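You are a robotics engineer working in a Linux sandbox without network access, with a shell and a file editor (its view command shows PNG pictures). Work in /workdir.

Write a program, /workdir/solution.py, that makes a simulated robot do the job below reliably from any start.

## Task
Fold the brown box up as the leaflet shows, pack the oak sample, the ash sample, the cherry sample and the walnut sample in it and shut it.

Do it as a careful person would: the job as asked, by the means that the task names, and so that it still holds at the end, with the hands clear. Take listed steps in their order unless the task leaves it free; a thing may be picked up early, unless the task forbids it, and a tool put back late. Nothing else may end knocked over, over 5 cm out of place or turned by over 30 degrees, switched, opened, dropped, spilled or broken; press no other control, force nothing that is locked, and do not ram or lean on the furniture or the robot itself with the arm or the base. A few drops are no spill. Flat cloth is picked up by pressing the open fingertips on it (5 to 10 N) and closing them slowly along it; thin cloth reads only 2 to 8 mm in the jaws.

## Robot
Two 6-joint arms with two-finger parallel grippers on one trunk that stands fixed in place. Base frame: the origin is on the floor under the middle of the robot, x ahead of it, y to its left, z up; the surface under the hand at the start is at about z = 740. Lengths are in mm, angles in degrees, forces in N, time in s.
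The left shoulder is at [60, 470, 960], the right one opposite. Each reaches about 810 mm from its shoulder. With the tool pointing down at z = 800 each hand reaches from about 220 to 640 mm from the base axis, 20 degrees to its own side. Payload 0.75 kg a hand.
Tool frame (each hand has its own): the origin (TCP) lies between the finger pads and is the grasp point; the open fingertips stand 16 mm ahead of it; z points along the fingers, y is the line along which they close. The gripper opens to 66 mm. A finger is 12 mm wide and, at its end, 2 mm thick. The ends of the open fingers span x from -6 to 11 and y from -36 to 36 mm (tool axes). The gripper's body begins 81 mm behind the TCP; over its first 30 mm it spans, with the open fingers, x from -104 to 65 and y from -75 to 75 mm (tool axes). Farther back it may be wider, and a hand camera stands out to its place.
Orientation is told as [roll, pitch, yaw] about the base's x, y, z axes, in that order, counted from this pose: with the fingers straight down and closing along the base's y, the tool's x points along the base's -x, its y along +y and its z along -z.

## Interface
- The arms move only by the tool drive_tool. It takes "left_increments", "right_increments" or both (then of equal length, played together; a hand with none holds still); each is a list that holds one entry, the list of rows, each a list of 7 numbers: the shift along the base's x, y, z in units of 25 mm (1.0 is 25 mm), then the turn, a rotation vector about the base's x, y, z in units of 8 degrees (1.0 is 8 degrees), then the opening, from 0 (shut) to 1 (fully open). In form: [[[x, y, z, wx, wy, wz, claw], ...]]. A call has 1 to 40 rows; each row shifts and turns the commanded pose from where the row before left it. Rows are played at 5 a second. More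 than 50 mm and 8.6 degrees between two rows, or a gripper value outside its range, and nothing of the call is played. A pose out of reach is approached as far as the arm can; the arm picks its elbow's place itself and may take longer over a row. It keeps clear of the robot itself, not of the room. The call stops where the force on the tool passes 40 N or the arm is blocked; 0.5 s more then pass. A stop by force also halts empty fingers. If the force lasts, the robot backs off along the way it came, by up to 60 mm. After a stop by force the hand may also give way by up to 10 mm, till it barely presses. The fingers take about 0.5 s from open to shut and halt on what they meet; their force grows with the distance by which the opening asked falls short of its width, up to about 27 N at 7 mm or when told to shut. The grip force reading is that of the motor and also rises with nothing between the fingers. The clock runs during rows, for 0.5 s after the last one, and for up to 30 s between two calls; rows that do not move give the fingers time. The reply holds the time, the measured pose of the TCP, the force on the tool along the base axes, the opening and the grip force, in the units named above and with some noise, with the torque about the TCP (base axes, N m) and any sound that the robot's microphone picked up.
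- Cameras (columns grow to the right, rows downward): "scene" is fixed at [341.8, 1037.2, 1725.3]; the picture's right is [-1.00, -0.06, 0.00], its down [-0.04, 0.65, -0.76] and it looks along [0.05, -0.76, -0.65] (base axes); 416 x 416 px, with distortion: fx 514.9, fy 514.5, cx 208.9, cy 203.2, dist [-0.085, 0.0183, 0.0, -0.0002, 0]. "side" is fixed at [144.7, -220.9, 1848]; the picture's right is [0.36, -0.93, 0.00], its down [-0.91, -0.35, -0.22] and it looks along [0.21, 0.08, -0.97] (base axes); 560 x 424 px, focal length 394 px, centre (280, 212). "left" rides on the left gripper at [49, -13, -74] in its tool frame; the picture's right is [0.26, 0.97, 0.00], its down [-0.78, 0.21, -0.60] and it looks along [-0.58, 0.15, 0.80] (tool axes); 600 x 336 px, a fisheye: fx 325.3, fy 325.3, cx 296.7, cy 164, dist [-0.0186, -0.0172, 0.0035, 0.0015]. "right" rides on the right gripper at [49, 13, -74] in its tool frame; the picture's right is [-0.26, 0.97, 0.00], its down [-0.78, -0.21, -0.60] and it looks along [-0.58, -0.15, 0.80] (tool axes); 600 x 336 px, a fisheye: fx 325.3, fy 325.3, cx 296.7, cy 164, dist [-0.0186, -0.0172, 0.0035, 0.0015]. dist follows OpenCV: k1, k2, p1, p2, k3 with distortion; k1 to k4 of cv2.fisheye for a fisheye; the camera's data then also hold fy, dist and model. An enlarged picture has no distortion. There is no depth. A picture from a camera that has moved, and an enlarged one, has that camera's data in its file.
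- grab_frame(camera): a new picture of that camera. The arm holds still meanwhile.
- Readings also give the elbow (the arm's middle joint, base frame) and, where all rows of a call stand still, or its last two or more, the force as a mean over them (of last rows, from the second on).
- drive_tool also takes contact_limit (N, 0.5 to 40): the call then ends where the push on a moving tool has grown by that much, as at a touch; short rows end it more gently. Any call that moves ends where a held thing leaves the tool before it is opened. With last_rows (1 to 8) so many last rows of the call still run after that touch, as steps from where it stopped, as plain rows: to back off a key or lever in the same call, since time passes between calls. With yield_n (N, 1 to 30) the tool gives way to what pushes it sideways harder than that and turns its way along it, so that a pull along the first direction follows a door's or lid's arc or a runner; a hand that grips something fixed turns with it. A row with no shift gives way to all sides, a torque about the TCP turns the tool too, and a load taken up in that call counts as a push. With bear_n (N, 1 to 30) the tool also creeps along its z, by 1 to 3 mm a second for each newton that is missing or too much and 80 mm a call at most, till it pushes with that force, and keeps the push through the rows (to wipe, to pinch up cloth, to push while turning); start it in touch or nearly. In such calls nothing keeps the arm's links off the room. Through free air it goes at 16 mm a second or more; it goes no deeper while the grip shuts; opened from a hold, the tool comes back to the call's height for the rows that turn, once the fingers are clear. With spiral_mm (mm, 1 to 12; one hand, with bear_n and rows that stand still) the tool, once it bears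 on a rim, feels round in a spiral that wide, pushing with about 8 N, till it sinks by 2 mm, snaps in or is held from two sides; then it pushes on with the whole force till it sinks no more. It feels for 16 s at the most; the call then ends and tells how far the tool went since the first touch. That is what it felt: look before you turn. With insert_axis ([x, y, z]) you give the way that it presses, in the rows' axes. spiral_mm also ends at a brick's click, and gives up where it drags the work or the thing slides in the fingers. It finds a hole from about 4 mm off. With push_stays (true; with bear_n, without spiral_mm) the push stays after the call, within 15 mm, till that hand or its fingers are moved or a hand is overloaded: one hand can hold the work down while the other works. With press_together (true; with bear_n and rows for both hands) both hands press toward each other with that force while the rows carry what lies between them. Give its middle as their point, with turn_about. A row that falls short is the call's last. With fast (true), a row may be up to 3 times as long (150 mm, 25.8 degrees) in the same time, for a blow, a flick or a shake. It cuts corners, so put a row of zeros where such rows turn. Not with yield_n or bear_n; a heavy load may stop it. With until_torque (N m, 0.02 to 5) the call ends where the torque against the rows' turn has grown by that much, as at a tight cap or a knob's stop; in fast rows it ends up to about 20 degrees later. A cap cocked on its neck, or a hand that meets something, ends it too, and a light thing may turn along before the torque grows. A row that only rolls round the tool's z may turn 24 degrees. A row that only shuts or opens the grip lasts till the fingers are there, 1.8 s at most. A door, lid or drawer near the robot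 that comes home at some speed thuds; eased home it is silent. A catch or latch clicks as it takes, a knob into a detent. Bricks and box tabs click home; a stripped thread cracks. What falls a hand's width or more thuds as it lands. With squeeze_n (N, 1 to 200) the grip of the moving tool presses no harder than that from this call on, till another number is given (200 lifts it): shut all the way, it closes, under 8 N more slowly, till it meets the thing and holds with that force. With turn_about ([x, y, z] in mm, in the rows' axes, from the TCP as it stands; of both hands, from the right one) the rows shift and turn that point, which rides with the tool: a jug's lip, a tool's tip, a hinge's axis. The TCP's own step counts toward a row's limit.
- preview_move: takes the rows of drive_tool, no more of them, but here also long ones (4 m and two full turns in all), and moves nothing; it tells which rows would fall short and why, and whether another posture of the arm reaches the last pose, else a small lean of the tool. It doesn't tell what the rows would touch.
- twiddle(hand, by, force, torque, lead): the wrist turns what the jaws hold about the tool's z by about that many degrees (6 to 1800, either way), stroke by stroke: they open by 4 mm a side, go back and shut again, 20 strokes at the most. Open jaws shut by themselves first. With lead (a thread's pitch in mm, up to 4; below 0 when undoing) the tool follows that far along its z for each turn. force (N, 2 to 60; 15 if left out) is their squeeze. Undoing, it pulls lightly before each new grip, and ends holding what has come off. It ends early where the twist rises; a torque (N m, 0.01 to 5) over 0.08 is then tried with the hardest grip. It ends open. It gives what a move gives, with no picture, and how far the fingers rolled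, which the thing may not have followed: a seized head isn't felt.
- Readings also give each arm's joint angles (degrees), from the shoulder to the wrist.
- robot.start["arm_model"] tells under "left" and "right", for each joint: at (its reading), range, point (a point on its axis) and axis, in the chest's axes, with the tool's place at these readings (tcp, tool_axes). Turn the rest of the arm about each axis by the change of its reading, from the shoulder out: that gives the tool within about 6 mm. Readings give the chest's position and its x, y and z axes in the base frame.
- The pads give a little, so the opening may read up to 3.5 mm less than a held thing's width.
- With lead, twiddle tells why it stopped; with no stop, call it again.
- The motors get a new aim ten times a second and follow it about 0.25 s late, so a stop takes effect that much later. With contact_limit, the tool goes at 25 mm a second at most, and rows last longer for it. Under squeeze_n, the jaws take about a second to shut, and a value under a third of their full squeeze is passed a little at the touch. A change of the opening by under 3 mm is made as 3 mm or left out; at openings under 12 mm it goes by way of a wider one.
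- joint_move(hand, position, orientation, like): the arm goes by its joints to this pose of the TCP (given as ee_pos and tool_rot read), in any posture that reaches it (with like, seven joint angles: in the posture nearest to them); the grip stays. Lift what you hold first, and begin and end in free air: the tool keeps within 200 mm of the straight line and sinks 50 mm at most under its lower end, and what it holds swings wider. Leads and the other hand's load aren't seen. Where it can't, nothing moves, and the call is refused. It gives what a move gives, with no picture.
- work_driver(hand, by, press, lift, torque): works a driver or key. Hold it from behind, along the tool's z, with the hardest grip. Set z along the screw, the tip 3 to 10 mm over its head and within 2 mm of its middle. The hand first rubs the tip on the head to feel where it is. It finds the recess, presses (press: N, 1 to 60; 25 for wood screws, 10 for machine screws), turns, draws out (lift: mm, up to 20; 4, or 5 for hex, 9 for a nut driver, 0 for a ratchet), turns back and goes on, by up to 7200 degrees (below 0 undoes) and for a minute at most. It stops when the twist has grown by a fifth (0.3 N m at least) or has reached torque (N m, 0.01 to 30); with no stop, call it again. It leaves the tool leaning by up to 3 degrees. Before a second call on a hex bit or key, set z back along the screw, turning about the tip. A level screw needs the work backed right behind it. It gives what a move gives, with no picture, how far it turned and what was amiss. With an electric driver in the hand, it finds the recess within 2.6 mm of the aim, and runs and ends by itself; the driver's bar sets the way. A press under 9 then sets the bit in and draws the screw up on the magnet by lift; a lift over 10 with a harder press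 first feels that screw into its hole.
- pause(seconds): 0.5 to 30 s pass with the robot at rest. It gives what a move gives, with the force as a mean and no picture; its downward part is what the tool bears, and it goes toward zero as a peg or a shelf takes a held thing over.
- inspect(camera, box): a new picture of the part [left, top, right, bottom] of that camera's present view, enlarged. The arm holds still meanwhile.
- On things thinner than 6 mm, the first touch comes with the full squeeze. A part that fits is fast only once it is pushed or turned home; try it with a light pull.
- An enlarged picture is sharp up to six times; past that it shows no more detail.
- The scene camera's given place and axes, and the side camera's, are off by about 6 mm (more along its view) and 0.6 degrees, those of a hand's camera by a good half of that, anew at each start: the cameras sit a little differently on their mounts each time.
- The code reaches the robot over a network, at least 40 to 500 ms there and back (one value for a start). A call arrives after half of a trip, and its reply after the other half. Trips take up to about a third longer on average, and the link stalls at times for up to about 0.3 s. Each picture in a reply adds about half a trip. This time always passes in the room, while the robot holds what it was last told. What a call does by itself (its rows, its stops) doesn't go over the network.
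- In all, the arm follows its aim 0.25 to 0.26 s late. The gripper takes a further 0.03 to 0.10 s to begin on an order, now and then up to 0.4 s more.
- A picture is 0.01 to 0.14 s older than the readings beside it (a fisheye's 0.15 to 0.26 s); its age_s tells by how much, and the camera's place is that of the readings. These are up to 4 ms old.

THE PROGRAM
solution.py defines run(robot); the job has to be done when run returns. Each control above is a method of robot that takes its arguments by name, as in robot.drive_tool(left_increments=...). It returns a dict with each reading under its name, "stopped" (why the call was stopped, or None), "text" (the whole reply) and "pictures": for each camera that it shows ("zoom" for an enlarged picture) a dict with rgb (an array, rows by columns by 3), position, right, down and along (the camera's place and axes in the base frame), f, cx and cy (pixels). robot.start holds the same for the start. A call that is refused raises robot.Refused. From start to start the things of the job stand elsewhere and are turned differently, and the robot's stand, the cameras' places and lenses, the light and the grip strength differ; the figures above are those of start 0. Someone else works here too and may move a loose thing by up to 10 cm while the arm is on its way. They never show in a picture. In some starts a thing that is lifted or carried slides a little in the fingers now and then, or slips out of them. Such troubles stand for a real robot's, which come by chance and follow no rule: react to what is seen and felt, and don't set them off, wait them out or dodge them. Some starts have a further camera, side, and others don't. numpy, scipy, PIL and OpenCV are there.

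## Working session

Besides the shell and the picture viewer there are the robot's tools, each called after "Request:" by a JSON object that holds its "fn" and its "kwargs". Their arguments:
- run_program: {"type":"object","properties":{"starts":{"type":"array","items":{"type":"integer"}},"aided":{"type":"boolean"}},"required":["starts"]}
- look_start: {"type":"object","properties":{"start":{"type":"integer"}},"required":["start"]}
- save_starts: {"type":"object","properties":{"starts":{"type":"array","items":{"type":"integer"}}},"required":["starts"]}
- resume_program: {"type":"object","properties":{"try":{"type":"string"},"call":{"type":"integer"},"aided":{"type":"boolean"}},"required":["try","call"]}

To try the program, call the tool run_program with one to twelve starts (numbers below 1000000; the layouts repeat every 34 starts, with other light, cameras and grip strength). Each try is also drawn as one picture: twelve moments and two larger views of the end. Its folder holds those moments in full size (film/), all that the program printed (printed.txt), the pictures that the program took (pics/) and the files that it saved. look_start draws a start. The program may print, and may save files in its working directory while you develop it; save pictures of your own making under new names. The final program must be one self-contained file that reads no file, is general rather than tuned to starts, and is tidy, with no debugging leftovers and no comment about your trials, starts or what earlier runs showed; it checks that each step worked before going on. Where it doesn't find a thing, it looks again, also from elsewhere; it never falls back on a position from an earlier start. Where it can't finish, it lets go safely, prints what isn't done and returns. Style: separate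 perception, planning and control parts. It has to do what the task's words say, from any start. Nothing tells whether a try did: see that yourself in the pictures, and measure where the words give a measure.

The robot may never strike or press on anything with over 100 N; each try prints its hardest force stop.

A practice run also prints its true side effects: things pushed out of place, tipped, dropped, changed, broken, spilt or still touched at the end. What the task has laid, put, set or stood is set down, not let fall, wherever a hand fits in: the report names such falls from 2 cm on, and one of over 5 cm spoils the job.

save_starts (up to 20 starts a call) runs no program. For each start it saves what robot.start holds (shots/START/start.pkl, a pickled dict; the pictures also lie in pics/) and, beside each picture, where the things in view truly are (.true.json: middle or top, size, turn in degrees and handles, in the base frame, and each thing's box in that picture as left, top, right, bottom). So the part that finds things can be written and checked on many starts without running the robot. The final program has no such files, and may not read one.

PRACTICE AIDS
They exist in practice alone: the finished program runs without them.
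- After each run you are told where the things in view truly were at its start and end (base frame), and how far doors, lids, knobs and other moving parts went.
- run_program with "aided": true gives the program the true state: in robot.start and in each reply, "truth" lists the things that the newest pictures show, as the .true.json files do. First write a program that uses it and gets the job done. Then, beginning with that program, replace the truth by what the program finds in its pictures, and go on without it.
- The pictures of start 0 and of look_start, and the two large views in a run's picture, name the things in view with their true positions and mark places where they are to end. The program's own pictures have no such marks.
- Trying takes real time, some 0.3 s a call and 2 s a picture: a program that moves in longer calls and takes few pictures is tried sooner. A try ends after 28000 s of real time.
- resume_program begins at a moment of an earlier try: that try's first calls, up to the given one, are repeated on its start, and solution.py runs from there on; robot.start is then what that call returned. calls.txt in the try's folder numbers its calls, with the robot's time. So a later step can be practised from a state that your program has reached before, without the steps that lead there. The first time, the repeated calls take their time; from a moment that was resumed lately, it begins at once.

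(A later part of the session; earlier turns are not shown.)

```bash
cd /workdir && cat src/50_control.py && sed -n 1,250p src/60_job.py
```

```text
# ======================================================================================
# Control
# ======================================================================================

class Trouble(Exception):
    """A step did not come off."""


class Slipped(Trouble):
    """What a hand carried has left it."""


class Arm:
    """One arm. Turns true tool poses into orders that allow for its sag, friction and softness."""

    FRICTION = vec(0.2, 0.64, 0.34, 0.07, 0.0, 0.15)
    GIVE = np.degrees(1 / vec(46, 200, 190, 100, 90, 10.4))
    TRAIL = vec(0.25, 0.0, 0.0, 0.05, 0.45, 0.2)

    def __init__(self, hand, survey, reading):
        self.hand, self.survey = hand, survey
        self.note(reading)
        self.opening = min(OPENING, self.width)
        self.heading = np.zeros(6)
        self.goal = self.joints
        self.order = self.joints + self.sag(self.joints)
        self.aim = Aim(self.tool, self.opening)

    def note(self, reading):
        R = Rotation.from_euler("xyz", reading[self.hand + "_tool_rot"], degrees=True).as_matrix() @ TOOL_DOWN
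        listed = np.delete(np.array(reading[self.hand + "_joint angles"], float), 2)
        exact = arm_joints(self.hand, Pose(reading[self.hand + "_ee_pos"], R))
        self.joints = exact if exact is not None and np.abs(exact - listed).max() < 1 else listed
        self.width = reading[self.hand + "_gripper_width"]
        self.force = np.array(reading[self.hand + "_contact_force"], float)

    @property
    def tool(self):
        return arm_chain(self.hand, self.joints + self.survey.offsets(self.hand))[0]

    @property
    def astray(self):
        """How far the tool is from its aim."""
        return distance(self.tool, self.aim.tool)

    @property
    def pushing(self):
        return self.aim.push.any()

    @property
    def loaded(self):
        """Whether the jaws are shut on something as wide as a sample."""
        return self.opening == 0 and abs(self.width + 1.5 - SAMPLE[1]) < 5

    def sag(self, q):
        tool, _, points = arm_chain(self.hand, q)
        elbow, wrist, hand = (np.linalg.norm((p - points[0])[:2]) for p in (points[2], points[3], tool @ (-110 * Z)))
        return vec(0, -(0.9 * elbow + 0.9 * wrist + 1.9 * hand) / 1000, -0.2, 0, 0, 0)

    def bend(self, q, aim):
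        """How far beyond the goal the joints have to be told to go, to push as wanted."""
        tool, axes, points = arm_chain(self.hand, q)
        return self.GIVE * (np.cross(axes, (tool @ aim.at - points) / 1000) @ aim.push)

    def solve(self, tool):
        q = arm_joints(self.hand, tool)
        if q is None:
            raise Trouble(f"the {self.hand} hand cannot reach {np.round(tool.p)}")
        return q - self.survey.offsets(self.hand)

    def rows(self, aims):
        """Rows for drive_tool that pass through these aims, one row each."""
        rows = []
        for aim in aims:
            goal = self.solve(aim.tool)
            step = goal - self.goal
            self.heading = np.clip(self.heading + step / 0.15, -1, 1)
            order = goal + self.sag(goal) + self.FRICTION * self.heading + self.bend(goal, aim)
            rows.append(self.row(order + self.TRAIL * step * (aim is not aims[-1]), aim.opening))
            self.goal, self.aim = goal, aim
        return rows

    def row(self, order, opening):
        before, after = arm_chain(self.hand, self.order)[0], arm_chain(self.hand, order)[0]
        shift, spin = after.p - before.p, turn_between(before.R, after.R)
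        share = min(1.0, 49.5 / max(np.linalg.norm(shift), 1e-9), 8.5 / max(np.linalg.norm(spin), 1e-9))
        if share < 1:
            order = arm_joints(self.hand, nudged(before, share * np.r_[shift, spin]))
        self.order, self.opening = order, opening
        return [float(v) for v in (*(share * shift / 25), *(share * spin / 8), np.clip(opening / OPENING, 0, 1))]

    def anchor(self, trust=1.0):
        """At rest, the joints show where the standing order truly lies, given that the push is as planned."""
        shown = self.joints + self.sag(self.joints) + self.FRICTION * self.heading + self.bend(self.joints, self.aim)
        self.order = self.order + trust * (shown - self.order)
        self.goal = self.joints

    def halted(self):
        """After a stop, the arm is told to stay where it stands, and pushes no more."""
        self.heading, self.aim = np.zeros(6), Aim(self.tool, self.opening)
        self.anchor()


class Rig:
    """Both arms and the cameras."""

    def __init__(self, robot):
        self.robot, self.survey = robot, Survey()
        self.arms = {hand: Arm(hand, self.survey, robot.start) for hand in SHOULDER}
        self.reply, self.clicks = robot.start, 0

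    def play(self, ways, rest=1, carrying=False, **options):
        """Plays a list of aims for each arm that is to move, together."""
        count = max((len(aims) + rest for aims in ways.values()), default=0)
        ways = {arm: aims + [aims[-1].copy() for _ in range(count - len(aims))] for arm, aims in ways.items()}
        done = 0
        while done < count:
            standing = {arm: arm.aim for arm in self.arms.values() if arm not in ways}
            self.drive({arm: arm.rows(aims[done:done + 40]) for arm, aims in ways.items()}, **options)
            stop = self.reply["stopped"]
            if not stop:
                if "out of reach" in self.reply["text"] and max(arm.astray for arm in ways) > 30:
                    for arm in ways:
                        arm.halted()
                    raise Trouble("a pose is out of reach")
                done += 40
                continue
            for arm in self.arms.values():
                arm.halted()
            pressing_on = {arm: arm.rows([aim, aim.copy()]) for arm, aim in standing.items() if aim.push.any()}
            if pressing_on:
                self.drive(pressing_on)
            if "left the tool" not in stop:
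                raise Trouble(stop)
            if carrying:
                raise Slipped("a sample slipped from the fingers")
            row = re.search(r"row (\d+)", stop)
            done += max(1, int(row.group(1)) - 1) if row else 40

    def drive(self, rows, **options):
        try:
            self.reply = self.robot.drive_tool(**{arm.hand + "_increments": [r] for arm, r in rows.items()}, **options)
        except self.robot.Refused as refusal:
            for arm in rows:
                arm.halted()
            raise Trouble(f"a move was refused ({refusal})") from refusal
        self.clicks += sum(line.count("click") for line in self.reply["text"].splitlines() if "heard" in line)
        for arm in self.arms.values():
            arm.note(self.reply)

    def move(self, arm, *aims, speed=1.0, **options):
        self.play({arm: straight(arm.aim, aims, speed)}, **options)

    def settle(self, arm, **options):
        """Takes out what is left of the error, in free air."""
        for _ in range(3):
            if arm.astray < 2:
                return
            arm.anchor(0.75)
            self.play({arm: [arm.aim]}, **options)

    def travel(self, goals, least=95.0, **options):
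        """Takes hands through free air to these aims, over the box and at least so high over the table."""
        ways = {}
        for arm, aim in goals.items():
            if arm.pushing:
                self.lift(arm, 30)
            height = clearance(self.survey.box, self.survey.angles, arm.tool.p, aim.tool.p, least)
            ways[arm] = detour(arm.hand, arm.aim, aim, height)
        self.play(ways, rest=2, **options)
        for arm in goals:
            arm.anchor()

    def lift(self, arm, by):
        """Stops pushing and goes straight up."""
        free = arm.aim.copy(push=(0, 0, 0))
        self.move(arm, free, free.copy(shift=by * Z), speed=1.5, rest=0)

    def grip(self, arm, opening, rest=2, **options):
        self.play({arm: [arm.aim.copy(opening=opening)]}, rest=rest, **options)

    def let_go(self):
        """Sets down what a hand still carries, and takes both hands up, off the work."""
        for arm in self.arms.values():
            if arm.loaded:
                with suppress(Trouble):
                    self.move(arm, arm.aim.copy(shift=(TABLE_Z + 22 - arm.tool.p[2]) * Z), contact_limit=10)
            with suppress(Trouble):
                self.move(arm, arm.aim.copy(opening=max(arm.opening, min(arm.width + 14, OPENING)), push=(0, 0, 0)), squeeze_n=200)
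                self.lift(arm, max(TABLE_Z + 110 - arm.tool.p[2], 10))

    def look(self, camera):
        picture = self.robot.grab_frame(camera=camera)["pictures"][camera]
        return View(picture, camera, self.arms[camera].joints if camera in self.arms else None)


# ======================================================================================
# The job
# ======================================================================================

class Scout:
    """Moves the cameras about and keeps track of the box and the samples."""

    def __init__(self, rig):
        self.rig, self.survey = rig, rig.survey
        self.cameras = [name for name in ("scene", "side") if name in rig.robot.start["pictures"]]
        self.samples, self.chart, self.fixed = {}, None, None
        self.overviews = 0

    def arm_at(self, point):
        return self.rig.arms["left" if point[1] > 0 else "right"]

    def look_at(self, points, distance, **turns):
        """Each hand takes a picture of the point on its side."""
        goals = {}
        for point in points:
            arm = self.arm_at(point)
            height = clearance(self.survey.box, self.survey.angles, point, point, 30) - 30
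            goals[arm] = viewing(point, facing(arm.hand, point, **turns), distance + height)
        self.rig.travel(goals)
        return [self.rig.look(arm.hand) for arm in goals]

    def overview(self):
        """Pictures of both ends of the table, from other places each time, and from the fixed cameras."""
        views, aside = [], (0, 60, -60)[self.overviews % 3]
        self.overviews += 1
        for x, y, lean in ((540, 330 + aside, 0), (400, 480 - aside / 2, -15)):
            views += self.look_at([vec(x, y, TABLE_Z), vec(x, -y, TABLE_Z)], 330, lean=lean)
        return views + [self.rig.look(name) for name in self.cameras]

    def ends(self):
        """Points near the two ends of the box, one for each hand to look at."""
        ends = sorted(self.survey.box @ [(0, 220, 0), (0, -110, 0)], key=lambda point: -point[1])
        return [np.clip(ends[0], (340, 150, 0), (400, 300, 1e3)), np.clip(ends[1], (340, -300, 0), (400, -150, 1e3))]

    def explore(self):
        """Finds the blank and the samples, and learns from the blank how far the arms' readings are off."""
        self.survey.forget()
        views = [self.rig.look(name) for name in (*self.cameras, *self.rig.arms)]
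        self.survey.unsettle(25, 5, find_blank(views))
        misfits = sum(not self.survey.absorb(view) for view in views)
        for distance, lean, tilt, spin in ((300, -15, 0, 0), (260, 0, -20, -75), (260, 0, 20, 75), (280, -25, -25, 0)):
            for view in self.look_at(self.ends(), distance, lean=lean, tilt=tilt, spin=spin):
                misfits += self.survey.missing(view) > ASKEW or not self.survey.absorb(view)
                views.append(view)
        if misfits > 2:
            raise Trouble("the pictures of the blank do not agree")
        chart = Chart(views + self.overview(), self.survey)
        blocks = chart.blocks()
        if len(blocks) < 4:
            raise Trouble("not all samples are to be seen")
        self.chart, self.samples = chart, chart.named(blocks[:4])
        movable = chart.covered(work_zone(self.survey.box, self.survey.box)[:-1] + self.outlines())
        bare = cv2.morphologyEx(np.uint8(chart.bare), cv2.MORPH_CLOSE, np.ones((5, 5))) > 0
        self.fixed = ~bare & (chart.room(movable) > 20)

    def outlines(self, but=None):
        return [pose @ SAMPLE_CORNERS for name, pose in self.samples.items() if name != but]

    def sight(self, views):
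        """The box's rough pose: the one last known, unless these pictures show the table in its place."""
        if max(self.survey.missing(view) for view in views) < ASKEW:
            return self.survey.box
        return self.survey.seek(views + [self.rig.look("scene")])

    def see_box(self, arm):
        """Measures the box's place anew, from where the hand is. Gives the picture."""
        view = self.rig.look(arm.hand)
        if distance(self.sight([view]), self.survey.box) > 25:
            raise Trouble("the box has moved")
        self.survey.unsettle(3, 1)
        self.survey.absorb(view)
        return view

    def find_box(self):
        """Measures the box's place with both hands, also where it has moved far."""
        for lean in (-10, -22):
            views = self.look_at(self.ends(), 280, lean=lean)
            self.survey.unsettle(10, 3, self.sight(views))
            if sum(self.survey.absorb(view) for view in views):
                return
        raise Trouble("the box is not to be seen")

    def search(self):
        """Looks all over the table for the samples that are not packed yet."""
        blocks = Chart(self.overview(), self.survey).blocks(0.55)
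        gaps = [[np.linalg.norm(block.p - pose.p) for block in blocks] for pose in self.samples.values()]
        names = list(self.samples)
        for i, j in zip(*linear_sum_assignment(np.square(gaps))):
            self.samples[names[i]] = blocks[j]

    def see_sample(self, name):
        """Hovers over a sample and measures its pose. Gives the arm that did."""
        for _ in range(4):
            guess = self.samples[name]
            arm = self.arm_at(guess.p)
            self.rig.travel({arm: sample_view(arm.hand, guess)})
            view = self.rig.look(arm.hand)
            others = [pose for other, pose in self.samples.items() if other != name]
            blocks = [block for block in Chart([view], self.survey).blocks(0.5)
                      if all(np.linalg.norm(block.p - other.p) > 35 for other in others)]
            block = min(blocks, key=lambda block: np.linalg.norm(block.p - guess.p), default=None)
            pose = block and np.linalg.norm(block.p - guess.p) < 160 and fit_sample(view, self.survey.camera(view), block)
            if not pose:
                self.search()
                continue
            self.samples[name] = pose
            if np.linalg.norm(pose.p - guess.p) < 25 and abs(wrap(2 * (pose.yaw - guess.yaw))) < 50:
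                return arm
        raise Trouble(f"the {name} sample is not to be seen")


class Packer:
    """Handles the samples."""

    def __init__(self, rig, scout):
        self.rig, self.scout, self.survey = rig, scout, rig.survey
        self.slots = [vec(x, y, CARD) for x in (31, -31) for y in (46, -32)]

    def slide(self, arm, name):
        """Slides a sample to where the hand can take it."""
        rig, scout, box = self.rig, self.scout, self.survey.box
        blocked = scout.fixed | scout.chart.covered(scout.outlines(name) + work_zone(box, box)[:-1])
        aims = slide_into_reach(scout.chart, arm.hand, scout.samples[name], blocked)
        rig.travel({arm: aims[0].copy(push=(0, 0, 0), shift=15 * Z)}, 60)
        rig.move(arm, aims[0].copy(push=aims[0].push * Z))
        rig.play({arm: aims}, rest=2)
        rig.lift(arm, 40)
        scout.samples[name] = scout.samples[name].shifted(aims[-1].tool.p - aims[0].tool.p)

    def reach_for(self, name):
        """Hovers over a sample, having slid it into reach if need be. Gives the arm and its grip."""
        for _ in range(4):
            arm = self.scout.see_sample(name)
            aim = gripping_aim(arm.hand, self.scout.samples[name])
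            if aim:
                return arm, aim
            self.slide(arm, name)
        raise Trouble(f"the {name} sample does not come into reach")

    def take(self, name):
        """Grips a sample. Gives the arm."""
        rig = self.rig
        for _ in range(4):
            arm, aim = self.reach_for(name)
            rig.travel({arm: aim.copy(shift=80 * Z)}, 80)
            rig.move(arm, aim.copy(shift=24 * Z), speed=1.5)
            rig.settle(arm)
            rig.move(arm, aim)
            if arm.astray < 8:
                rig.grip(arm, 0, squeeze_n=200)
                if arm.loaded:
                    return arm
                rig.grip(arm, OPENING)
            rig.lift(arm, 40)
        raise Trouble(f"the {name} sample cannot be gripped")

    def set_down(self, arm, aim):
        rig = self.rig
        rig.settle(arm, carrying=True)
        rig.move(arm, aim.copy(opening=0, shift=4 * Z), aim.copy(opening=0, push=-5 * Z), speed=0.7, carrying=True)
        if arm.astray > 12:
            raise Trouble("something is in the sample's way")
        rig.grip(arm, 56)
        rig.lift(arm, 55)

    def put(self, arm, name, place):
        """Sets the held sample down on the table."""
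        aim = gripping_aim(arm.hand, place, 0)
        self.rig.travel({arm: aim.copy(shift=30 * Z)}, 38, carrying=True)
        self.set_down(arm, aim)
        self.scout.samples[name] = place

    def shift(self, name, carry):
        """Takes a sample and has it carried somewhere. If that fails, the sample goes back to where it was."""
        for _ in range(4):
            arm = self.take(name)
            try:
                self.rig.move(arm, arm.aim.copy(shift=30 * Z), carrying=True, rest=0)
                return carry(arm, name)
            except Slipped:
                self.scout.samples[name] = on_table(*arm.tool.p[:2], Pose(R=arm.tool.R).yaw)
                self.rig.grip(arm, OPENING)
            except Trouble:
                if arm.loaded:
                    self.put(arm, name, self.scout.samples[name])
                raise
        raise Trouble(f"the {name} sample keeps slipping")

    def make_room(self):
        """Brings all samples within reach and out of the blank's way."""
        scout, chart, box = self.scout, self.scout.chart, self.survey.box
        zone = chart.covered(work_zone(box, working_place(box)))

        def park(arm, name):
            taken = scout.fixed | zone | chart.covered(scout.outlines(name))
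            self.put(arm, name, parking_place(chart, arm.hand, scout.samples[name], taken))

        for name in scout.samples:
            if not gripping_aim(scout.arm_at(scout.samples[name].p).hand, scout.samples[name]):
                self.reach_for(name)
            if chart.room(zone)[chart.covered([scout.samples[name] @ SAMPLE_CORNERS])].min() < 28:
                self.shift(name, park)

    def stow(self, arm, name):
        """Carries the held sample into the box and sets it down on the free place nearest to that arm's end."""
        rig, box = self.rig, self.survey.box
        end = np.sign((box.inverse() @ SHOULDER[arm.hand])[1])
        slot = max(self.slots, key=lambda slot: end * slot[1])
        aim = fingertip(slot + 8 * Z, leaning(upright(end * Y), end * Y, GRIP_LEAN), 0).placed(box)
        height = clearance(box, self.survey.angles, arm.tool.p, box @ slot, 85)
        entry = [aim.copy(shift=box.R @ vec(0, 170, height - 11))] if end > 0 else []
        entry.append(aim.copy(shift=70 * Z))
        rig.travel({arm: entry[0]}, 80, carrying=True)
        rig.move(arm, *entry[1:], aim.copy(shift=28 * Z), carrying=True)
        rig.look(arm.hand)
        self.set_down(arm, aim)
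        self.slots = [other for other in self.slots if other is not slot]
        del self.scout.samples[name]
        rig.move(arm, *[aim.copy(opening=OPENING) for aim in reversed(entry)], speed=1.5)
        rig.look(arm.hand)
        rig.travel({arm: standing_by(arm.hand)})

    def pack(self, name):
        if name in self.scout.samples:
            self.shift(name, self.stow)


class Folder:
    """Folds the box. The fore hand works at its front, the aft hand at its lid; one holds while the other folds."""

    def __init__(self, rig, scout):
        self.rig, self.scout, self.survey = rig, scout, rig.survey
        self.angles, self.laid_out = self.survey.angles, False

    @property
    def aft(self):
        return self.scout.arm_at(self.survey.box.R[:, 1])

    @property
    def fore(self):
        return self.scout.arm_at(-self.survey.box.R[:, 1])

    def move(self, arm, *aims, **options):
```

```bash
cd /workdir && sed -n 251,650p src/60_job.py
```

```text
        """Like the rig's, with the aims in the box's frame."""
        self.rig.move(arm, *[aim.placed(self.survey.box) for aim in aims], **options)

    def travel(self, arm, aim):
        self.rig.travel({arm: aim.placed(self.survey.box)})

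    def withdraw(self, arm, *by):
        free = arm.aim.copy(push=(0, 0, 0))
        self.rig.move(arm, free, free.copy(shift=self.survey.box.R @ by), speed=1.5, rest=0)

    def hold(self, arm, spot, toward, lean, press):
        """Presses the box down on the table, unless the hand does so already."""
        aim = pressing(spot, toward, lean, 0, press)
        if arm.pushing and distance(arm.aim.tool, aim.placed(self.survey.box).tool) < 20:
            return
        self.rig.travel({other: standing_by(other.hand) for other in self.rig.arms.values() if other.pushing and other is not arm})
        self.travel(arm, pressing(spot, toward, lean, 22))
        self.move(arm, pressing(spot, toward, lean, 3))
        self.rig.settle(arm)
        self.move(arm, aim)

    def hold_floor(self):
        self.hold(self.aft, vec(0, 72, 0), Y, 42, 20)

    def hold_roll(self):
        self.hold(self.fore, vec(0, -88, WALL), -Y, 45, 15)

    def confirm(self, name, seen, least):
        """A crease has to keep at least this angle once it is let go."""
        if seen < least:
            self.angles[name] = seen
            raise Trouble(f"the {name} stays at only {seen} degrees")

    def drag(self, frames):
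        """Drags the box through these frames with a fingertip of each hand."""
        rig = self.rig
        ways = {self.fore: dragging_aims(self.fore.hand, frames, (-30,) if self.angles else (-80, -50)),
                self.aft: dragging_aims(self.aft.hand, frames, (270, 230, 200))}
        rig.travel({arm: aims[0].copy(push=(0, 0, 0), shift=12 * Z) for arm, aims in ways.items()})
        rig.play({arm: straight(arm.aim, [aims[0].copy(push=aims[0].push * Z)]) for arm, aims in ways.items()})
        rig.play(ways, rest=2)
        rig.play({arm: straight(arm.aim, [arm.aim.copy(push=(0, 0, 0), shift=up * Z) for up in (0, 15)]) for arm in ways})

    def tow(self, frames):
        """Takes the box through these frames by its locked front."""
        rig, arm, grip = self.rig, self.fore, pinching_aim(30, 0, 0)
        self.travel(arm, grip.copy(opening=40, shift=45 * Z))
        self.move(arm, grip.copy(opening=40), grip, squeeze_n=200)
        rig.play({arm: [grip.placed(frame) for frame in frames]}, rest=2)
        rig.grip(arm, 40)
        rig.lift(arm, 45)

    def lay_out(self, slack=0):
        """Brings the box to the working place, aiming beyond that as far as it has been seen to lag."""
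        way, gain = np.inf, 1.0
        for tries in range(slack, slack + 8):
            self.scout.find_box()
            box = self.survey.box
            place = working_place(box)
            if np.linalg.norm(box.p - place.p) < 8 + tries and abs(wrap(box.yaw - place.yaw)) < 2.5 + tries / 4:
                self.laid_out = True
                return
            way, before = distance(box, place), way
            gain = min(gain / max(1 - way / before, 0.3), 1 + 50 / way)
            frames = [between(box, place, gain * t) for t in (0, *eased(2.1 + gain * way / 13))]
            (self.tow if self.angles.get("front", 0) > 80 else self.drag)(frames)
            self.survey.unsettle(10, 3, place)
        raise Trouble("the box does not come to its place")

    def nip(self, arm, fold, top):
        """Gets a flat panel off the table: pinches it between its crease and its edge and rolls the hand."""
        rig, level = self.rig, -3.5
        self.travel(arm, fold.nip(level, fold.span, lift=40, out=7))
        for squeeze in (13, 16, 12, 18):
            self.scout.see_box(arm)
            self.move(arm, fold.nip(level, fold.span, lift=4, out=7))
            rig.settle(arm)
            self.move(arm, fold.nip(level, fold.span, out=7, press=6),
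                      fold.nip(level, fold.span, out=-1, press=6, inward=6), speed=0.6)
            self.move(arm, fold.nip(level, fold.span, press=22, inward=8), rest=0)
            rig.grip(arm, fold.width - 10, rest=0, squeeze_n=squeeze)
            width = max(arm.width + 2, fold.width)
            self.move(arm, *[fold.nip(roll, width, press=22, inward=8).copy(opening=fold.width - 10)
                             for roll in np.linspace(level, top, 7)], speed=0.3, rest=2)
            held = arm.width > fold.width - 4
            self.move(arm, fold.nip(top, OPENING, press=6), fold.nip(top / 2, OPENING, press=6),
                      fold.nip(0, OPENING, press=3), fold.nip(0, OPENING, lift=2), rest=0)
            if held:
                return
            self.move(arm, fold.nip(0, OPENING, lift=40, out=7))
        raise Trouble(f"the {fold.name} does not come off the table")

    def sweep(self, arm, fold, top, dwell):
        """Gets a fingertip under a nipped panel and folds it well over, so that it keeps part of the angle."""
        self.move(arm, fold.foot(6), fold.foot(6, 5), fold.foot(-2, 5, 6), speed=0.6)
        self.move(arm, *[fold.behind(angle) for angle in np.linspace(12, top - 18, 16)])
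        arm.anchor()
        last = fold.behind(top).placed(self.survey.box)
        for shorts in ((18, 15, 12, 9, 6), (4,), (2,), (0,)):
            self.move(arm, *[fold.behind(top - short) for short in shorts], speed=0.5)
            if (arm.tool.p - last.tool.p) @ unit(last.push) > 2.5:
                break
        self.rig.play({arm: [arm.aim]}, rest=5 * dwell)
        back = 0.6 * top - 12
        self.move(arm, *[fold.behind(angle, effort=max(0, angle - back - 15) / (top - back))
                         for angle in np.linspace(top, back, 8)], speed=1.3)
        self.rig.lift(arm, 55)

    def fold_up(self, arm, fold, nip, top, dwell, stays):
        """Folds a panel so that it stays at about an angle; twice, if it springs back too far."""
        for _ in range(2):
            if self.angles.get(fold.name, 0) < 25:
                self.nip(arm, fold, nip)
            else:
                self.travel(arm, fold.foot(6).copy(shift=70 * Z))
            self.angles[fold.name] = stays
            self.sweep(arm, fold, top, dwell)
            self.withdraw(arm, *(15 * Z - 65 * fold.outward))
            self.angles[fold.name] = seen = self.survey.crease_angle(self.scout.see_box(arm), fold.name)
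            if seen >= stays - 5:
                return
        self.confirm(fold.name, seen, stays - 12)

    def fold_ear(self, arm, name, side, end, top):
        self.travel(arm, ear_aim(side, end, -55).copy(shift=55 * Z))
        self.scout.see_box(arm)
        self.move(arm, *[ear_aim(side, end, angle) for angle in np.linspace(-55, top, 14)], speed=0.8, rest=20)
        self.move(arm, *[ear_aim(side, end, angle, 0) for angle in np.linspace(top, 50, 6)],
                  ear_aim(side, end, 50, 0).copy(shift=50 * Z), speed=1.2)
        self.angles[name] = 0.59 * top
        self.confirm(name, self.survey.ear_angle(self.rig.look(arm.hand), name), 62)

    def raise_side(self, side):
        self.hold_floor()
        self.fold_up(self.fore, side_fold(side, -55), 27, 146, 5, 86)
        self.angles.update({end + TAG[side]: -12 for end in ("front ear", "back ear")})

    def fold_front_ear(self, side):
        self.hold_floor()
        self.fold_ear(self.fore, "front ear" + TAG[side], side, -1, 143 if side > 0 else 136)

    def right_sides(self):
        """Folding the ears has made the sides lean out again."""
        arm = self.fore
        self.hold_floor()
        for fold in (side_fold(-1, -20), side_fold(1, -20)):
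            self.travel(arm, fold.behind(66, effort=0).copy(shift=30 * Z))
            self.move(arm, fold.behind(66, effort=0), fold.behind(80, effort=0), fold.behind(93, effort=0.5), speed=0.7, rest=3)
            self.move(arm, fold.behind(70, effort=0), fold.behind(70, effort=0).copy(shift=35 * Z))
            self.confirm(fold.name, self.survey.crease_angle(self.rig.look(arm.hand), fold.name), 72)

    def curl_front(self):
        """Lifts the inner wall and bends the top's outer crease well over, while the front wall stays low."""
        rig, arm = self.rig, self.fore
        self.hold_floor()
        scoop = [fingertip(vec(0, y, z), at_front(35), OPENING, -Y, push)
                 for y, z, push in ((-204, 6, 0 * Z), (-204, 0, -3 * Z), (-191, 0, 3 * (Y - Z)))]
        if self.angles.get("top", 0) < 20:
            self.nip(arm, Fold("inner wall", vec(0, -148.5, 0), -Y, 48.1, 170, at_front(0), 12), 30)
        else:
            self.travel(arm, scoop[0].copy(shift=70 * Z))
        self.move(arm, *scoop, speed=0.6)
        self.move(arm, scooping_aim(5, 9, 8, 1), scooping_aim(20, 12, 10, 1.5), scooping_aim(36, 13, 10, 1.5), speed=0.6)
        self.move(arm, scooping_aim(22, 8, 6), scooping_aim(12, 4, 4), scooping_aim(10, 4, 4, gap=22))
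        rig.lift(arm, 45)
        behind = leading_aim(14, 5, 5, 20, gap=12)
        self.move(arm, behind.copy(shift=45 * Z), behind, squeeze_n=200)
        rig.settle(arm)
        self.move(arm, leading_aim(14, 5, 5, 20, (1, 0)), leading_aim(25, 10, 9, 20, (2.5, 0)),
                  leading_aim(33, 18, 15, 20, (3, -1.5)), leading_aim(36, 30, 20, 30, (2.5, -1.5)), speed=0.5)
        self.move(arm, leading_aim(39, 44, 21, 40, (2, -1.5)), leading_aim(43, 56, 21, 50, (1.5, -2)), speed=0.5)
        self.move(arm, curling_aim(30, 58, 26, 4), curling_aim(18, 70, 26, 4), speed=0.5)
        self.move(arm, curling_aim(17, 88, 24, 4), speed=0.4)
        self.move(arm, curling_aim(15, 100, 22, 4), speed=0.4, rest=5)
        self.move(arm, curling_aim(15, 75, 16, 1), curling_aim(15, 58, 12, 0, gap=8), speed=0.6)
        rig.lift(arm, 75)
        self.angles.update(front=13, top=60, inner=12)
        self.confirm("top", self.survey.crease_angle(rig.look(arm.hand), "top"), 45)

    def pinch_roll(self):
        """Squeezes the inner wall against the front wall, rocking the hand so that the tabs find their slots."""
        rig, arm = self.rig, self.fore
        for _ in range(3):
            self.move(arm, pinching_aim(11, 24, -7), speed=0.7, rest=0, squeeze_n=200)
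            self.move(arm, pinching_aim(11, 0, -7), rest=2)
            self.move(arm, pinching_aim(12, 0, 9), speed=0.5, rest=2)
            if arm.width < 11:
                break
        self.move(arm, pinching_aim(12, 0, 8, 15), pinching_aim(11, 0, -7, 19), speed=0.5, rest=4)
        self.move(arm, pinching_aim(11, 0, -7), pinching_aim(11, 18, -7), speed=0.7)
        rig.grip(arm, 35)
        rig.lift(arm, 60)

    def roll_front(self):
        """Raises the front wall and rolls the inner wall over the ears, into the box."""
        rig, arm, low = self.rig, self.fore, self.angles["front"]
        self.hold_floor()
        first = raising_aim(low, 0, gap=14)
        self.travel(arm, first.copy(shift=vec(0, -25, 80)))
        self.move(arm, first.copy(shift=vec(0, -12, 18)), first.copy(shift=3 * Z))
        rig.settle(arm)
        for angles in ((13, 22, 32, 42), (52, 62), (70, 78), (86,)):
            self.move(arm, *[raising_aim(max(angle, low)) for angle in angles], speed=0.5)
        for way in ((56, 14, 0, 9, 43), (60, 15, 1), (75, 20, 5), (72, 36, 7), (70, 50, 7), (70, 65, 6), (72, 80, 4), (74, 95, 3)):
            self.move(arm, folding_aim(*way), speed=0.5)
        rig.clicks = 0
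        self.pinch_roll()
        self.travel(arm, viewing(vec(0, -110, 30), at_front(0), 210))
        self.angles.update(self.survey.fitting([rig.look(arm.hand)], FRONT_SHAPES)[0])
        self.confirm("front", self.angles["front"], 80)

    def lock_front(self):
        """Presses the roll down until both tabs have clicked into their slots."""
        rig, arm = self.rig, self.fore
        self.hold_floor()
        above = fingertip(vec(0, -86.5, 62), upright(-Y), OPENING)
        for _ in range(3):
            self.travel(arm, above)
            rig.settle(arm)
            for press in (8, 16, 24):
                self.move(arm, above.copy(shift=-9 * Z, push=-press * Z), rest=2)
            rig.lift(arm, 40)
            if rig.clicks >= 2:
                self.angles.update({name + tag: 89.5 for name in ("side", "front ear") for tag in "+-"})
                return
            self.travel(arm, pinching_aim(70, 30, -7))
            self.pinch_roll()
        raise Trouble("the tabs do not click into their slots")

    def crease_lid(self, fold, top, dwell, stays):
        """Folds a wing or the flap, while the lid still lies on the table."""
        self.hold(self.fore, vec(0, 150, 0), -Y, 45, 20)
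        self.fold_up(self.aft, fold, 24, top, dwell, stays)

    def fold_back_ear(self, side):
        self.hold_roll()
        self.fold_ear(self.aft, "back ear" + TAG[side], side, 1, 143)

    def swing(self, top, flip):
        """Gets two fingertips behind the raised lid and swings it up with the back wall."""
        start, bent = max(self.gape - 16, 6.5), self.angles.get("lid", 0)
        self.travel(self.aft, swinging_aim(start, flip, bent).copy(shift=45 * opening_out(min(start + 8, 90))))
        self.move(self.aft, *[swinging_aim(angle, flip, bent) for angle in np.linspace(start, max(start, 62), 8)], speed=1.2)
        self.move(self.aft, *[swinging_aim(angle, flip, bent) for angle in np.linspace(max(start, 62), top, 14)])

    @property
    def gape(self):
        """How far the lid has come up from the table and over the box."""
        return self.angles.get("back", 0) + self.angles.get("lid", 0)

    def see_lid(self):
        """Measures the lid's angle and the box's place, with both hands off it."""
        self.rig.travel({self.aft: standing_by(self.aft.hand)})
        self.travel(self.fore, viewing(vec(0, 0, 0), upright(-Y), 300))
        views = [self.rig.look(name) for name in (self.fore.hand, *self.scout.cameras)]
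        shapes = self.survey.fitting(views, LID_SHAPES)
        self.angles.update(shapes[len(shapes) // 2])
        self.scout.see_box(self.fore)

    def lift_lid(self):
        """Lifts the lid by its flap, far enough for it to stay off the table."""
        rig, arm = self.rig, self.aft
        self.travel(arm, lifting_aim(0, 40, 70))
        self.scout.see_box(arm)
        self.move(arm, lifting_aim(0, 40))
        rig.settle(arm)
        rig.grip(arm, 0, squeeze_n=200)
        self.move(arm, *[lifting_aim(angle, 0) for angle in np.linspace(0, 54, 8)], rest=15)
        self.move(arm, *[lifting_aim(angle, 0) for angle in np.linspace(54, 22, 5)], speed=1.3, rest=0)
        self.move(arm, lifting_aim(22, 50), lifting_aim(22, 50, 45))
        self.angles["back"] = 18
        self.confirm("back", self.survey.crease_angle(rig.look(arm.hand), "back", 40), 12)

    def raise_back(self):
        """Folds the back wall up against the ears, with the lid. Let go, they lean back half way."""
        rig, arm = self.rig, self.aft
        rig.travel({arm: lifting_aim(self.gape, 40, 70).placed(self.survey.box)})
        self.hold(self.fore, vec(0, -45, 0), -Y, 10, 14)
        if self.gape < 12:
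            self.lift_lid()
        self.swing(100, 1)
        rig.robot.pause(seconds=5)
        self.move(arm, *[swinging_aim(angle).copy(push=(0, 0, 0)) for angle in np.linspace(100, 25, 12)],
                  swinging_aim(25).copy(push=(0, 0, 0), shift=45 * opening_out(33)), speed=1.4)
        self.angles["back"] = 35
        self.withdraw(arm, 0, 70, 40)
        self.see_lid()
        self.confirm("back", self.angles["back"], 24)
        rig.travel({self.fore: standing_by(self.fore.hand)})

    def lower_lid(self):
        """Swings the lid over the box until its wings are inside, and keeps it there."""
        bent = self.angles["lid"]
        middle = float(np.clip(95 + bent, 134, 149))
        if self.gape < 140:
            self.hold_roll()
        self.swing(middle, -1)
        self.withdraw(self.fore, 0, -80, 60)
        self.move(self.aft, *[swinging_aim(angle, -1, bent) for angle in np.linspace(middle, 155, 5)], speed=0.7)
        self.angles.update(back=88, lid=67)
        if self.aft.astray > 9:
            raise Trouble("the lid's wings do not go in")

    def tuck_flap(self):
        """Takes the lid over, tucks its flap in behind the front wall and presses it home against a backstop."""
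        rig, aft, fore = self.rig, self.aft, self.fore
        self.travel(fore, tucking_aim(25, 50, gap=25).copy(shift=vec(0, -70, 20)))
        self.move(fore, tucking_aim(25, 50, gap=25), tucking_aim(25, 50, gap=8))
        rig.settle(fore)
        self.move(fore, tucking_aim(25, 50), tucking_aim(22, 56), speed=0.7)
        if fore.astray > 12:
            raise Trouble("the fingers miss the flap")
        self.withdraw(aft, 0, 60, 10)
        self.move(aft, backstop_aim(112, 75), backstop_aim(108, 8), backstop_aim(95, 6), speed=1.3)
        rig.settle(aft)
        self.move(aft, backstop_aim(95, 0, 3), backstop_aim(95, 0, 14), speed=0.7)
        box = self.survey.box
        self.survey.unsettle(0, 0, box.shifted(box.R @ Y * ((box.inverse() @ (aft.tool @ aft.aim.at))[1] - 94.5)))
        self.move(fore, tucking_aim(21, 66), tucking_aim(19.5, 78), tucking_aim(19, 90), speed=0.6)
        rig.look(fore.hand)
        fore.anchor()
        self.move(fore, tucking_aim(18, 103), speed=0.6)
        self.move(fore, tucking_aim(13, 101, 26), speed=0.5)
        self.move(fore, tucking_aim(8, 95, 17), speed=0.5)
        self.move(fore, tucking_aim(6, 45, 12), tucking_aim(0, 0, 9).copy(push=-4 * Z), speed=0.6, rest=25)
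        self.move(fore, tucking_aim(0, 0, 9, gap=5), tucking_aim(0, 0, 9, gap=70))
        self.move(aft, backstop_aim(95, 0), backstop_aim(110, 10), backstop_aim(130, 120), speed=1.5)

    def shut(self):
        self.see_lid()
        self.lower_lid()
        self.tuck_flap()
        self.see_lid()
        if self.gape < 172:
            raise Trouble("the lid does not stay shut")


class Job:
    """The steps in their order, and what is done when one of them fails."""

    def __init__(self, robot):
        self.rig = Rig(robot)
        self.scout = Scout(self.rig)
        self.folder, self.packer = Folder(self.rig, self.scout), Packer(self.rig, self.scout)

    def steps(self):
        folder, sides = self.folder, {"far": 1, "near": -1}
        return [("finding the box and the samples", self.scout.explore),
                ("making room", self.packer.make_room),
                ("laying the blank out", folder.lay_out),
                *[(f"raising the {word} side", partial(folder.raise_side, side)) for word, side in sides.items()],
                *[(f"folding the {word} front ear", partial(folder.fold_front_ear, side)) for word, side in sides.items()],
                ("righting the sides", folder.right_sides),
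                ("curling the inner wall", folder.curl_front),
                ("rolling the front wall over", folder.roll_front),
                ("locking its tabs", folder.lock_front),
                *[(f"folding the {word} wing", partial(folder.crease_lid, wing_fold(side), 172, 4, 99))
                  for word, side in sides.items()],
                ("folding the flap", partial(folder.crease_lid, flap_fold(), 108, 0, 56)),
                *[(f"folding the {word} back ear", partial(folder.fold_back_ear, side)) for word, side in sides.items()],
                ("raising the back wall", folder.raise_back),
                *[(f"packing the {name} sample", partial(self.packer.pack, name)) for name in ("oak", "ash", "cherry", "walnut")],
                ("shutting the box", folder.shut)]

    def recover(self):
        """Finds the box anew, and brings it back if it has left the working place."""
        self.rig.travel({arm: standing_by(hand) for hand, arm in self.rig.arms.items()})
        if self.folder.laid_out:
            self.folder.lay_out(slack=16)
        elif self.scout.chart:
            self.scout.find_box()

    def attempt(self, what, step):
        """Tries a step up to three times. Tells whether it came off."""
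        for again in (False, True, True):
            try:
                if again:
                    self.recover()
                step()
                return True
            except Trouble as trouble:
                print(f"While {what}: {trouble}.")
                self.rig.let_go()
        return False


def run(robot):
    job = Job(robot)
    steps = job.steps()
    for index, (what, step) in enumerate(steps):
        if not job.attempt(what, step):
            print("Not done: " + ", ".join(what for what, _ in steps[index:]) + ".")
            return
    print("The box is folded, packed and shut.")
```

```bash
cd /workdir && cat exp/mk2.py && cat exp/lib2.py && cat exp/dev.py && cat sum.sh tr.sh log.sh && ls runs 2>/dev/null | tail -5; ls
```

```text
"""mk2.py [last] [RUN START[,START] INDEX]: dev build; with RUN: to be resumed before step INDEX"""
import sys,glob,os
state={}; last=int(sys.argv[1]) if len(sys.argv)>1 else 99
if len(sys.argv)>2:
  for st in sys.argv[3].split(','):
    d=glob.glob(f'/workdir/runs/{int(sys.argv[2]):03d}_start{st}')[0]
    L=[l for l in open(d+'/state.txt') if l.split()[1]==sys.argv[4]][-1].split()
    t=float(L[2]); state[t]=L[3]
    calls=[l.split() for l in open(d+'/calls.txt')]
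    c=min((c for c in calls if c[0].isdigit()),key=lambda c:abs(float(c[1])-t+0.1))
    print('resume',d.split('/')[-1],c[:2],t)
open('/workdir/solution.py','w').write(''.join(open(f).read() for f in sorted(glob.glob('/workdir/src/*.py')))+f'STATE={state!r}\nLAST={last}\n'+open('/workdir/exp/lib2.py').read()+(open(os.environ['EXTRA']).read() if 'EXTRA' in os.environ else ''))

import builtins, signal, pickle, base64, traceback, sys, zlib, time
np.set_printoptions(precision=1, suppress=True, linewidth=200)
def _dog(*a): raise SystemExit('watchdog')
signal.signal(signal.SIGALRM,_dog); signal.alarm(3000)
def print(*a):
    with open('out.txt','a') as f: builtins.print(*a,file=f)
def _tag():
    f=sys._getframe(2); names=[]
    while f:
        n=f.f_code.co_name
        if n not in ('move','travel','play','_logged','<listcomp>','<dictcomp>','run','<module>','shift','look_at') and 'self' in f.f_locals and type(f.f_locals['self']).__name__ in ('Rig','Folder','Packer','Scout','Job'): names.append(n)
        f=f.f_back
    return '<'.join(names[:2])
def angles(r,mirror=False):
    T=r.get('truth',[])
    return ' '.join(f"{''.join(w[0] for w in t['name'].split()[2:])}={t['now']:.0f}" for t in T if 'now' in t and abs(t['now'])>1)
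def boxerr(rig,r):
    for t in r.get('truth',[]):
        if t['name']=='brown box':
            B=rig.survey.box; d=B.R.T@(np.array(t['centre'])-B.p); return f"B({d[0]:.0f},{d[1]:.0f},{wrap(t['yaw']-B.yaw):.0f}{'/t%s'%t['tilt'] if t.get('tilt') else ''})"
    return ''
def samples(r): return ' '.join(f"{t['name'][:3]}{[int(x) for x in t['centre']]}{t['yaw']:.0f}/{t.get('tilt')}" for t in r.get('truth',[]) if t['name'].endswith('sample') and 'goal' not in t['name'])
def _i(v): return '['+' '.join(f'{x:.0f}' for x in v)+']'
def st(rig,tag,*arms):
    B=rig.survey.box.inverse(); s=f"{rig.reply['clock']:.0f} {tag}"
    for a in arms: s+=f" {a.hand[0].upper()}{_i(B@(a.tool@a.aim.at))} e{_i(B.R@(a.tool@a.aim.at-a.aim.tool@a.aim.at))} F{_i(B.R@a.force)} w{a.width:.0f}"
    print(s,angles(rig.reply),boxerr(rig,rig.reply),' '.join(l[:80] for l in rig.reply.get('text','').split('\n') if 'heard' in l.lower() or 'short' in l.lower()),samples(rig.reply) if any(k in tag for k in ('stow','take','slide','set_down','park')) else '')
_play,_drive,_look,_absorb=Rig.play,Rig.drive,Rig.look,Survey.absorb
def _logged(self,ways,*a,**k):
    try: _play(self,ways,*a,**k)
    finally: st(self,_tag(),*ways)
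def _drove(self,rows,**k):
    _drive(self,rows,**k)
    with open('log.pkl','ab') as f: pickle.dump(({h:dict(order=a.order,goal=a.goal,heading=a.heading,joints=a.joints,push=a.aim.push,at=a.aim.at,moved=a in rows) for h,a in self.arms.items()},{a:v for a,v in self.reply.items() if a!='pictures'},self.survey.state),f)
    if self.reply['stopped'] or 'out of reach' in self.reply['text']: print('STOP',self.reply['stopped'],[l[:200] for l in self.reply['text'].split('\n') if 'reach' in l])
def _looked(self,camera):
    r=self.robot.grab_frame(camera=camera); v=View(r['pictures'][camera],camera,self.arms[camera].joints if camera in self.arms else None)
    with open('looks.pkl','ab') as f: pickle.dump(dict(tag=_tag(),name=camera,joints=v.joints,clock=self.reply['clock'],state=self.survey.state.copy(),spread=self.survey.spread.copy(),angles=dict(self.survey.angles),truth=r.get('truth'),position=v.pose.p),f)
    global _last; _last=(self,r)
    return v
_last=None
def _absorbed(self,view,*a,**k):
    self.quality=(0,0,0,0); before=self.state[36:].copy(); ok=_absorb(self,view,*a,**k)
    print('  see',view.name,ok,np.array(self.quality),self.state[36:],self.state[36:]-before,boxerr(*_last) if _last else ''); return ok
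_anchor=Arm.anchor
def _anchored(self,*a):
    before=self.order.copy(); _anchor(self,*a)
    with open('anchors.pkl','ab') as f: pickle.dump(dict(hand=self.hand,before=before,after=self.order,heading=self.heading,joints=self.joints,push=self.aim.push,force=self.force,tag=_tag(),by=sys._getframe(1).f_code.co_name),f)
Arm.anchor=_anchored
Rig.play,Rig.drive,Rig.look,Survey.absorb=_logged,_drove,_looked,_absorbed
def _wrap(cls,name,fmt):
    f=getattr(cls,name)
    def g(self,*a,**k):
        r=f(self,*a,**k); print('  '+name,fmt(self,r,*a),'|',angles(_last[1]) if _last and name!='missing' else ''); return r
    setattr(cls,name,g)
_wrap(Survey,'missing',lambda s,r,v:f'{v.name} {r:.3f}')
_wrap(Survey,'seek',lambda s,r,v:f'{_i(r.p[:2])} {r.yaw:.0f} was {s.state[36:]}')
_wrap(Survey,'ear_angle',lambda s,r,v,n:f'{n} {r}')
_wrap(Survey,'fitting',lambda s,r,v,sh:f"{[{k:round(x) for k,x in q.items()} for q in (r[0],r[-1])]}"+(f' margin {s.scores[0]-s.scores[1:].max():.0f}' if sh is FRONT_SHAPES else ''))
def dump(job,index):
    rig,scout,packer=job.rig,job.scout,job.packer; c=scout.chart
    s=dict(index=index,survey=rig.survey.__dict__,samples={n:(p.p,p.R) for n,p in scout.samples.items()},scout={k:v for k,v in scout.__dict__.items() if k not in ('rig','survey','samples','chart')},bare=c and c.bare,
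        packer={k:v for k,v in packer.__dict__.items() if k not in ('rig','survey','scout')},laid_out=job.folder.laid_out,clicks=rig.clicks,
        arms={h:dict(order=a.order,goal=a.goal,heading=a.heading,opening=a.opening,aim=(a.aim.tool.p,a.aim.tool.R,a.aim.opening,a.aim.push,a.aim.at)) for h,a in rig.arms.items()})
    rig.reply=rig.robot.pause(seconds=0.5)
    builtins.print('CMD',index,rig.reply['clock'],base64.b64encode(zlib.compress(pickle.dumps(s))).decode(),file=open('state.txt','a'))
def run(robot):
    t0=time.time(); first=0
    if STATE: robot.start=dict(robot.pause(seconds=0.5),pictures={})
    job=Job(robot); rig,scout,packer=job.rig,job.scout,job.packer
    if STATE:
        s=pickle.loads(zlib.decompress(base64.b64decode(STATE[min(STATE,key=lambda t:abs(t+0.8-robot.start['clock']))]))); rig.survey.__dict__.update(s['survey']); first=s['index']
        job.folder.angles=rig.survey.angles; job.folder.laid_out=s['laid_out']; rig.clicks=s['clicks']
        for h,a in rig.arms.items():
            d=s['arms'][h]; p,R,*rest=d.pop('aim'); a.__dict__.update(d); a.aim=Aim(Pose(p,R),*rest)
        scout.__dict__.update(s['scout']); packer.__dict__.update(s['packer']); scout.samples={n:Pose(*v) for n,v in s['samples'].items()}
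        scout.chart=Chart([],rig.survey); scout.chart.bare=s['bare']
    if 'hook' in globals(): hook(job)
    for index,(what,step) in enumerate(job.steps()):
        if not first<=index<=LAST: continue
        if index>first: dump(job,index)
        print(f'== {index} {what} real {time.time()-t0:.0f}',samples(rig.reply))
        try: ok=job.attempt(what,step)
        except Exception as e: ok=False; print(traceback.format_exc())
        if not ok: print('FAILED',index,what); break
        if index==0: print('offsets',scout.cameras,rig.survey.state[:6],rig.survey.state[12:18],{n:_i(p.p[:2]) for n,p in scout.samples.items()})
    r=robot.grab_frame(camera='scene')
    print(f"END real {time.time()-t0:.0f} clock {rig.reply['clock']:.0f}",angles(r),samples(r))
import sys,glob,json,pickle,os
for _f in sorted(glob.glob('/workdir/src/*.py')): exec(compile(open(_f).read(),_f,'exec'))
from PIL import Image
np.set_printoptions(precision=1, suppress=True, linewidth=200)
def loadview(png,joints=None):
    c=json.load(open(png[:-4]+'.json')); c['rgb']=np.array(Image.open(png).convert('RGB')); return View(c,png.split('_')[-1][:-4],joints)
def truth(s):
    th={}
    for f in glob.glob(f'/workdir/shots/{s}/pics/*.true.json'):
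        for t in json.load(open(f))['things']: th.setdefault(t['name'],t)
    return th
def truebox(th):
    if isinstance(th,list): th={t['name']:t for t in th}
    b=th['brown box']; A=[[0,0]];Bp=[b['centre'][:2]]
    ref={'lid':(0,228.2),'lid flap':(0,335.1),'inner wall':(0,-173),'front wall':(0,-116.7),'back wall':(0,116.7),'right side':(111.7,0),'left side':(-111.7,0),'right front ear':(111.6,-117.4),'left front ear':(-111.6,-117.4),'right back ear':(111.6,116.2),'left back ear':(-111.6,116.2),'right lid wing':(101.5,231.5),'left lid wing':(-101.5,231.5)}
    for n,p in ref.items():
        t=th.get('brown box '+n)
        if t and t['centre'][2]<743: A.append(p);Bp.append(t['centre'][:2])
    if len(A)<4: return on_table(*b['centre'][:2],b['yaw'])
    A=np.array(A,float);Bp=np.array(Bp); a=A-A.mean(0);c=Bp-Bp.mean(0)
    y=np.degrees(np.arctan2((a[:,0]*c[:,1]-a[:,1]*c[:,0]).sum(),(a*c).sum()))
    return on_table(*(Bp.mean(0)-turn(Z,y)[:2,:2]@A.mean(0)),y)
def loadlog(f):
    out=[]
    with open(f,'rb') as fh:
        while True:
            try: out.append(pickle.load(fh))
            except EOFError: return out
def rundir(n): return glob.glob(f'/workdir/runs/{int(n):03d}_*')[0]
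def looks(run,start):
    """(record, view, survey) for each look of a dev run"""
    d=f'/workdir/runs/{int(run):03d}_start{start}'; out=[]
    P=[(f,np.array(json.load(open(f))['position'])) for f in sorted(glob.glob(d+'/pics/*.json')) if '.true' not in f and '/000_' not in f]
    i=0
    for l in loadlog(d+'/looks.pkl'):
        while i<len(P) and not (P[i][0].endswith(l['name']+'.json') and np.linalg.norm(P[i][1]-l['position'])<0.3): i+=1
        if i==len(P): break
        s=Survey(); s.state,s.spread,s.angles=l['state'],l['spread'],l['angles']; l['png']=P[i][0][:-5]+'.png'
        out.append((l,loadview(l['png'],l['joints']),s)); i+=1
    return out
# sum.sh RUN: step summary of all starts of a run
date +%H:%M; for d in /workdir/runs/$(printf %03d $1)_*; do echo "$(basename $d): $(grep -c . $d/out.txt) lines; last step: $(grep '^==' $d/out.txt | tail -1 | cut -c1-50)"; grep "FAILED\|^END\|^STOP\|^While\|seek\|Error" $d/out.txt | cut -c1-250; done
date +%H:%M; d=$(ls -dt /workdir/runs/*/ | head -1); echo $d; grep -h "TRIAL\|FAIL\|Error\|While\|STOP" $d/out.txt | sed 's/^TRIAL //' | cut -c1-${W:-220}
# log.sh RUN START FROM TO [exclude]
awk -v a=$3 -v b=$4 '/^== /{s=$2} s>=a&&s<=b' /workdir/runs/$(printf %03d $1)_start$2/out.txt | grep -v "${5:-^xxx}" | sed 's/\b[lr]s=\(89\|90\)//g; s/\b[lr]fe=\(89\|90\)//g; s/\b[lr]be=-\?[0-3]\b//g; s/  */ /g; s/\[ /[/g' | cut -c1-${W:-170}
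060_start4440
061_start4440
062_start4440
063_start4440
064_start2447
dry.sh
exp
exp_bak_1400
last.sh
log.sh
pics
runs
shots
show.sh
show2.sh
solution.py
src
src_bak_1600
src_bak_run58
src_bak_run59
start0
sum.sh
tr.sh
```

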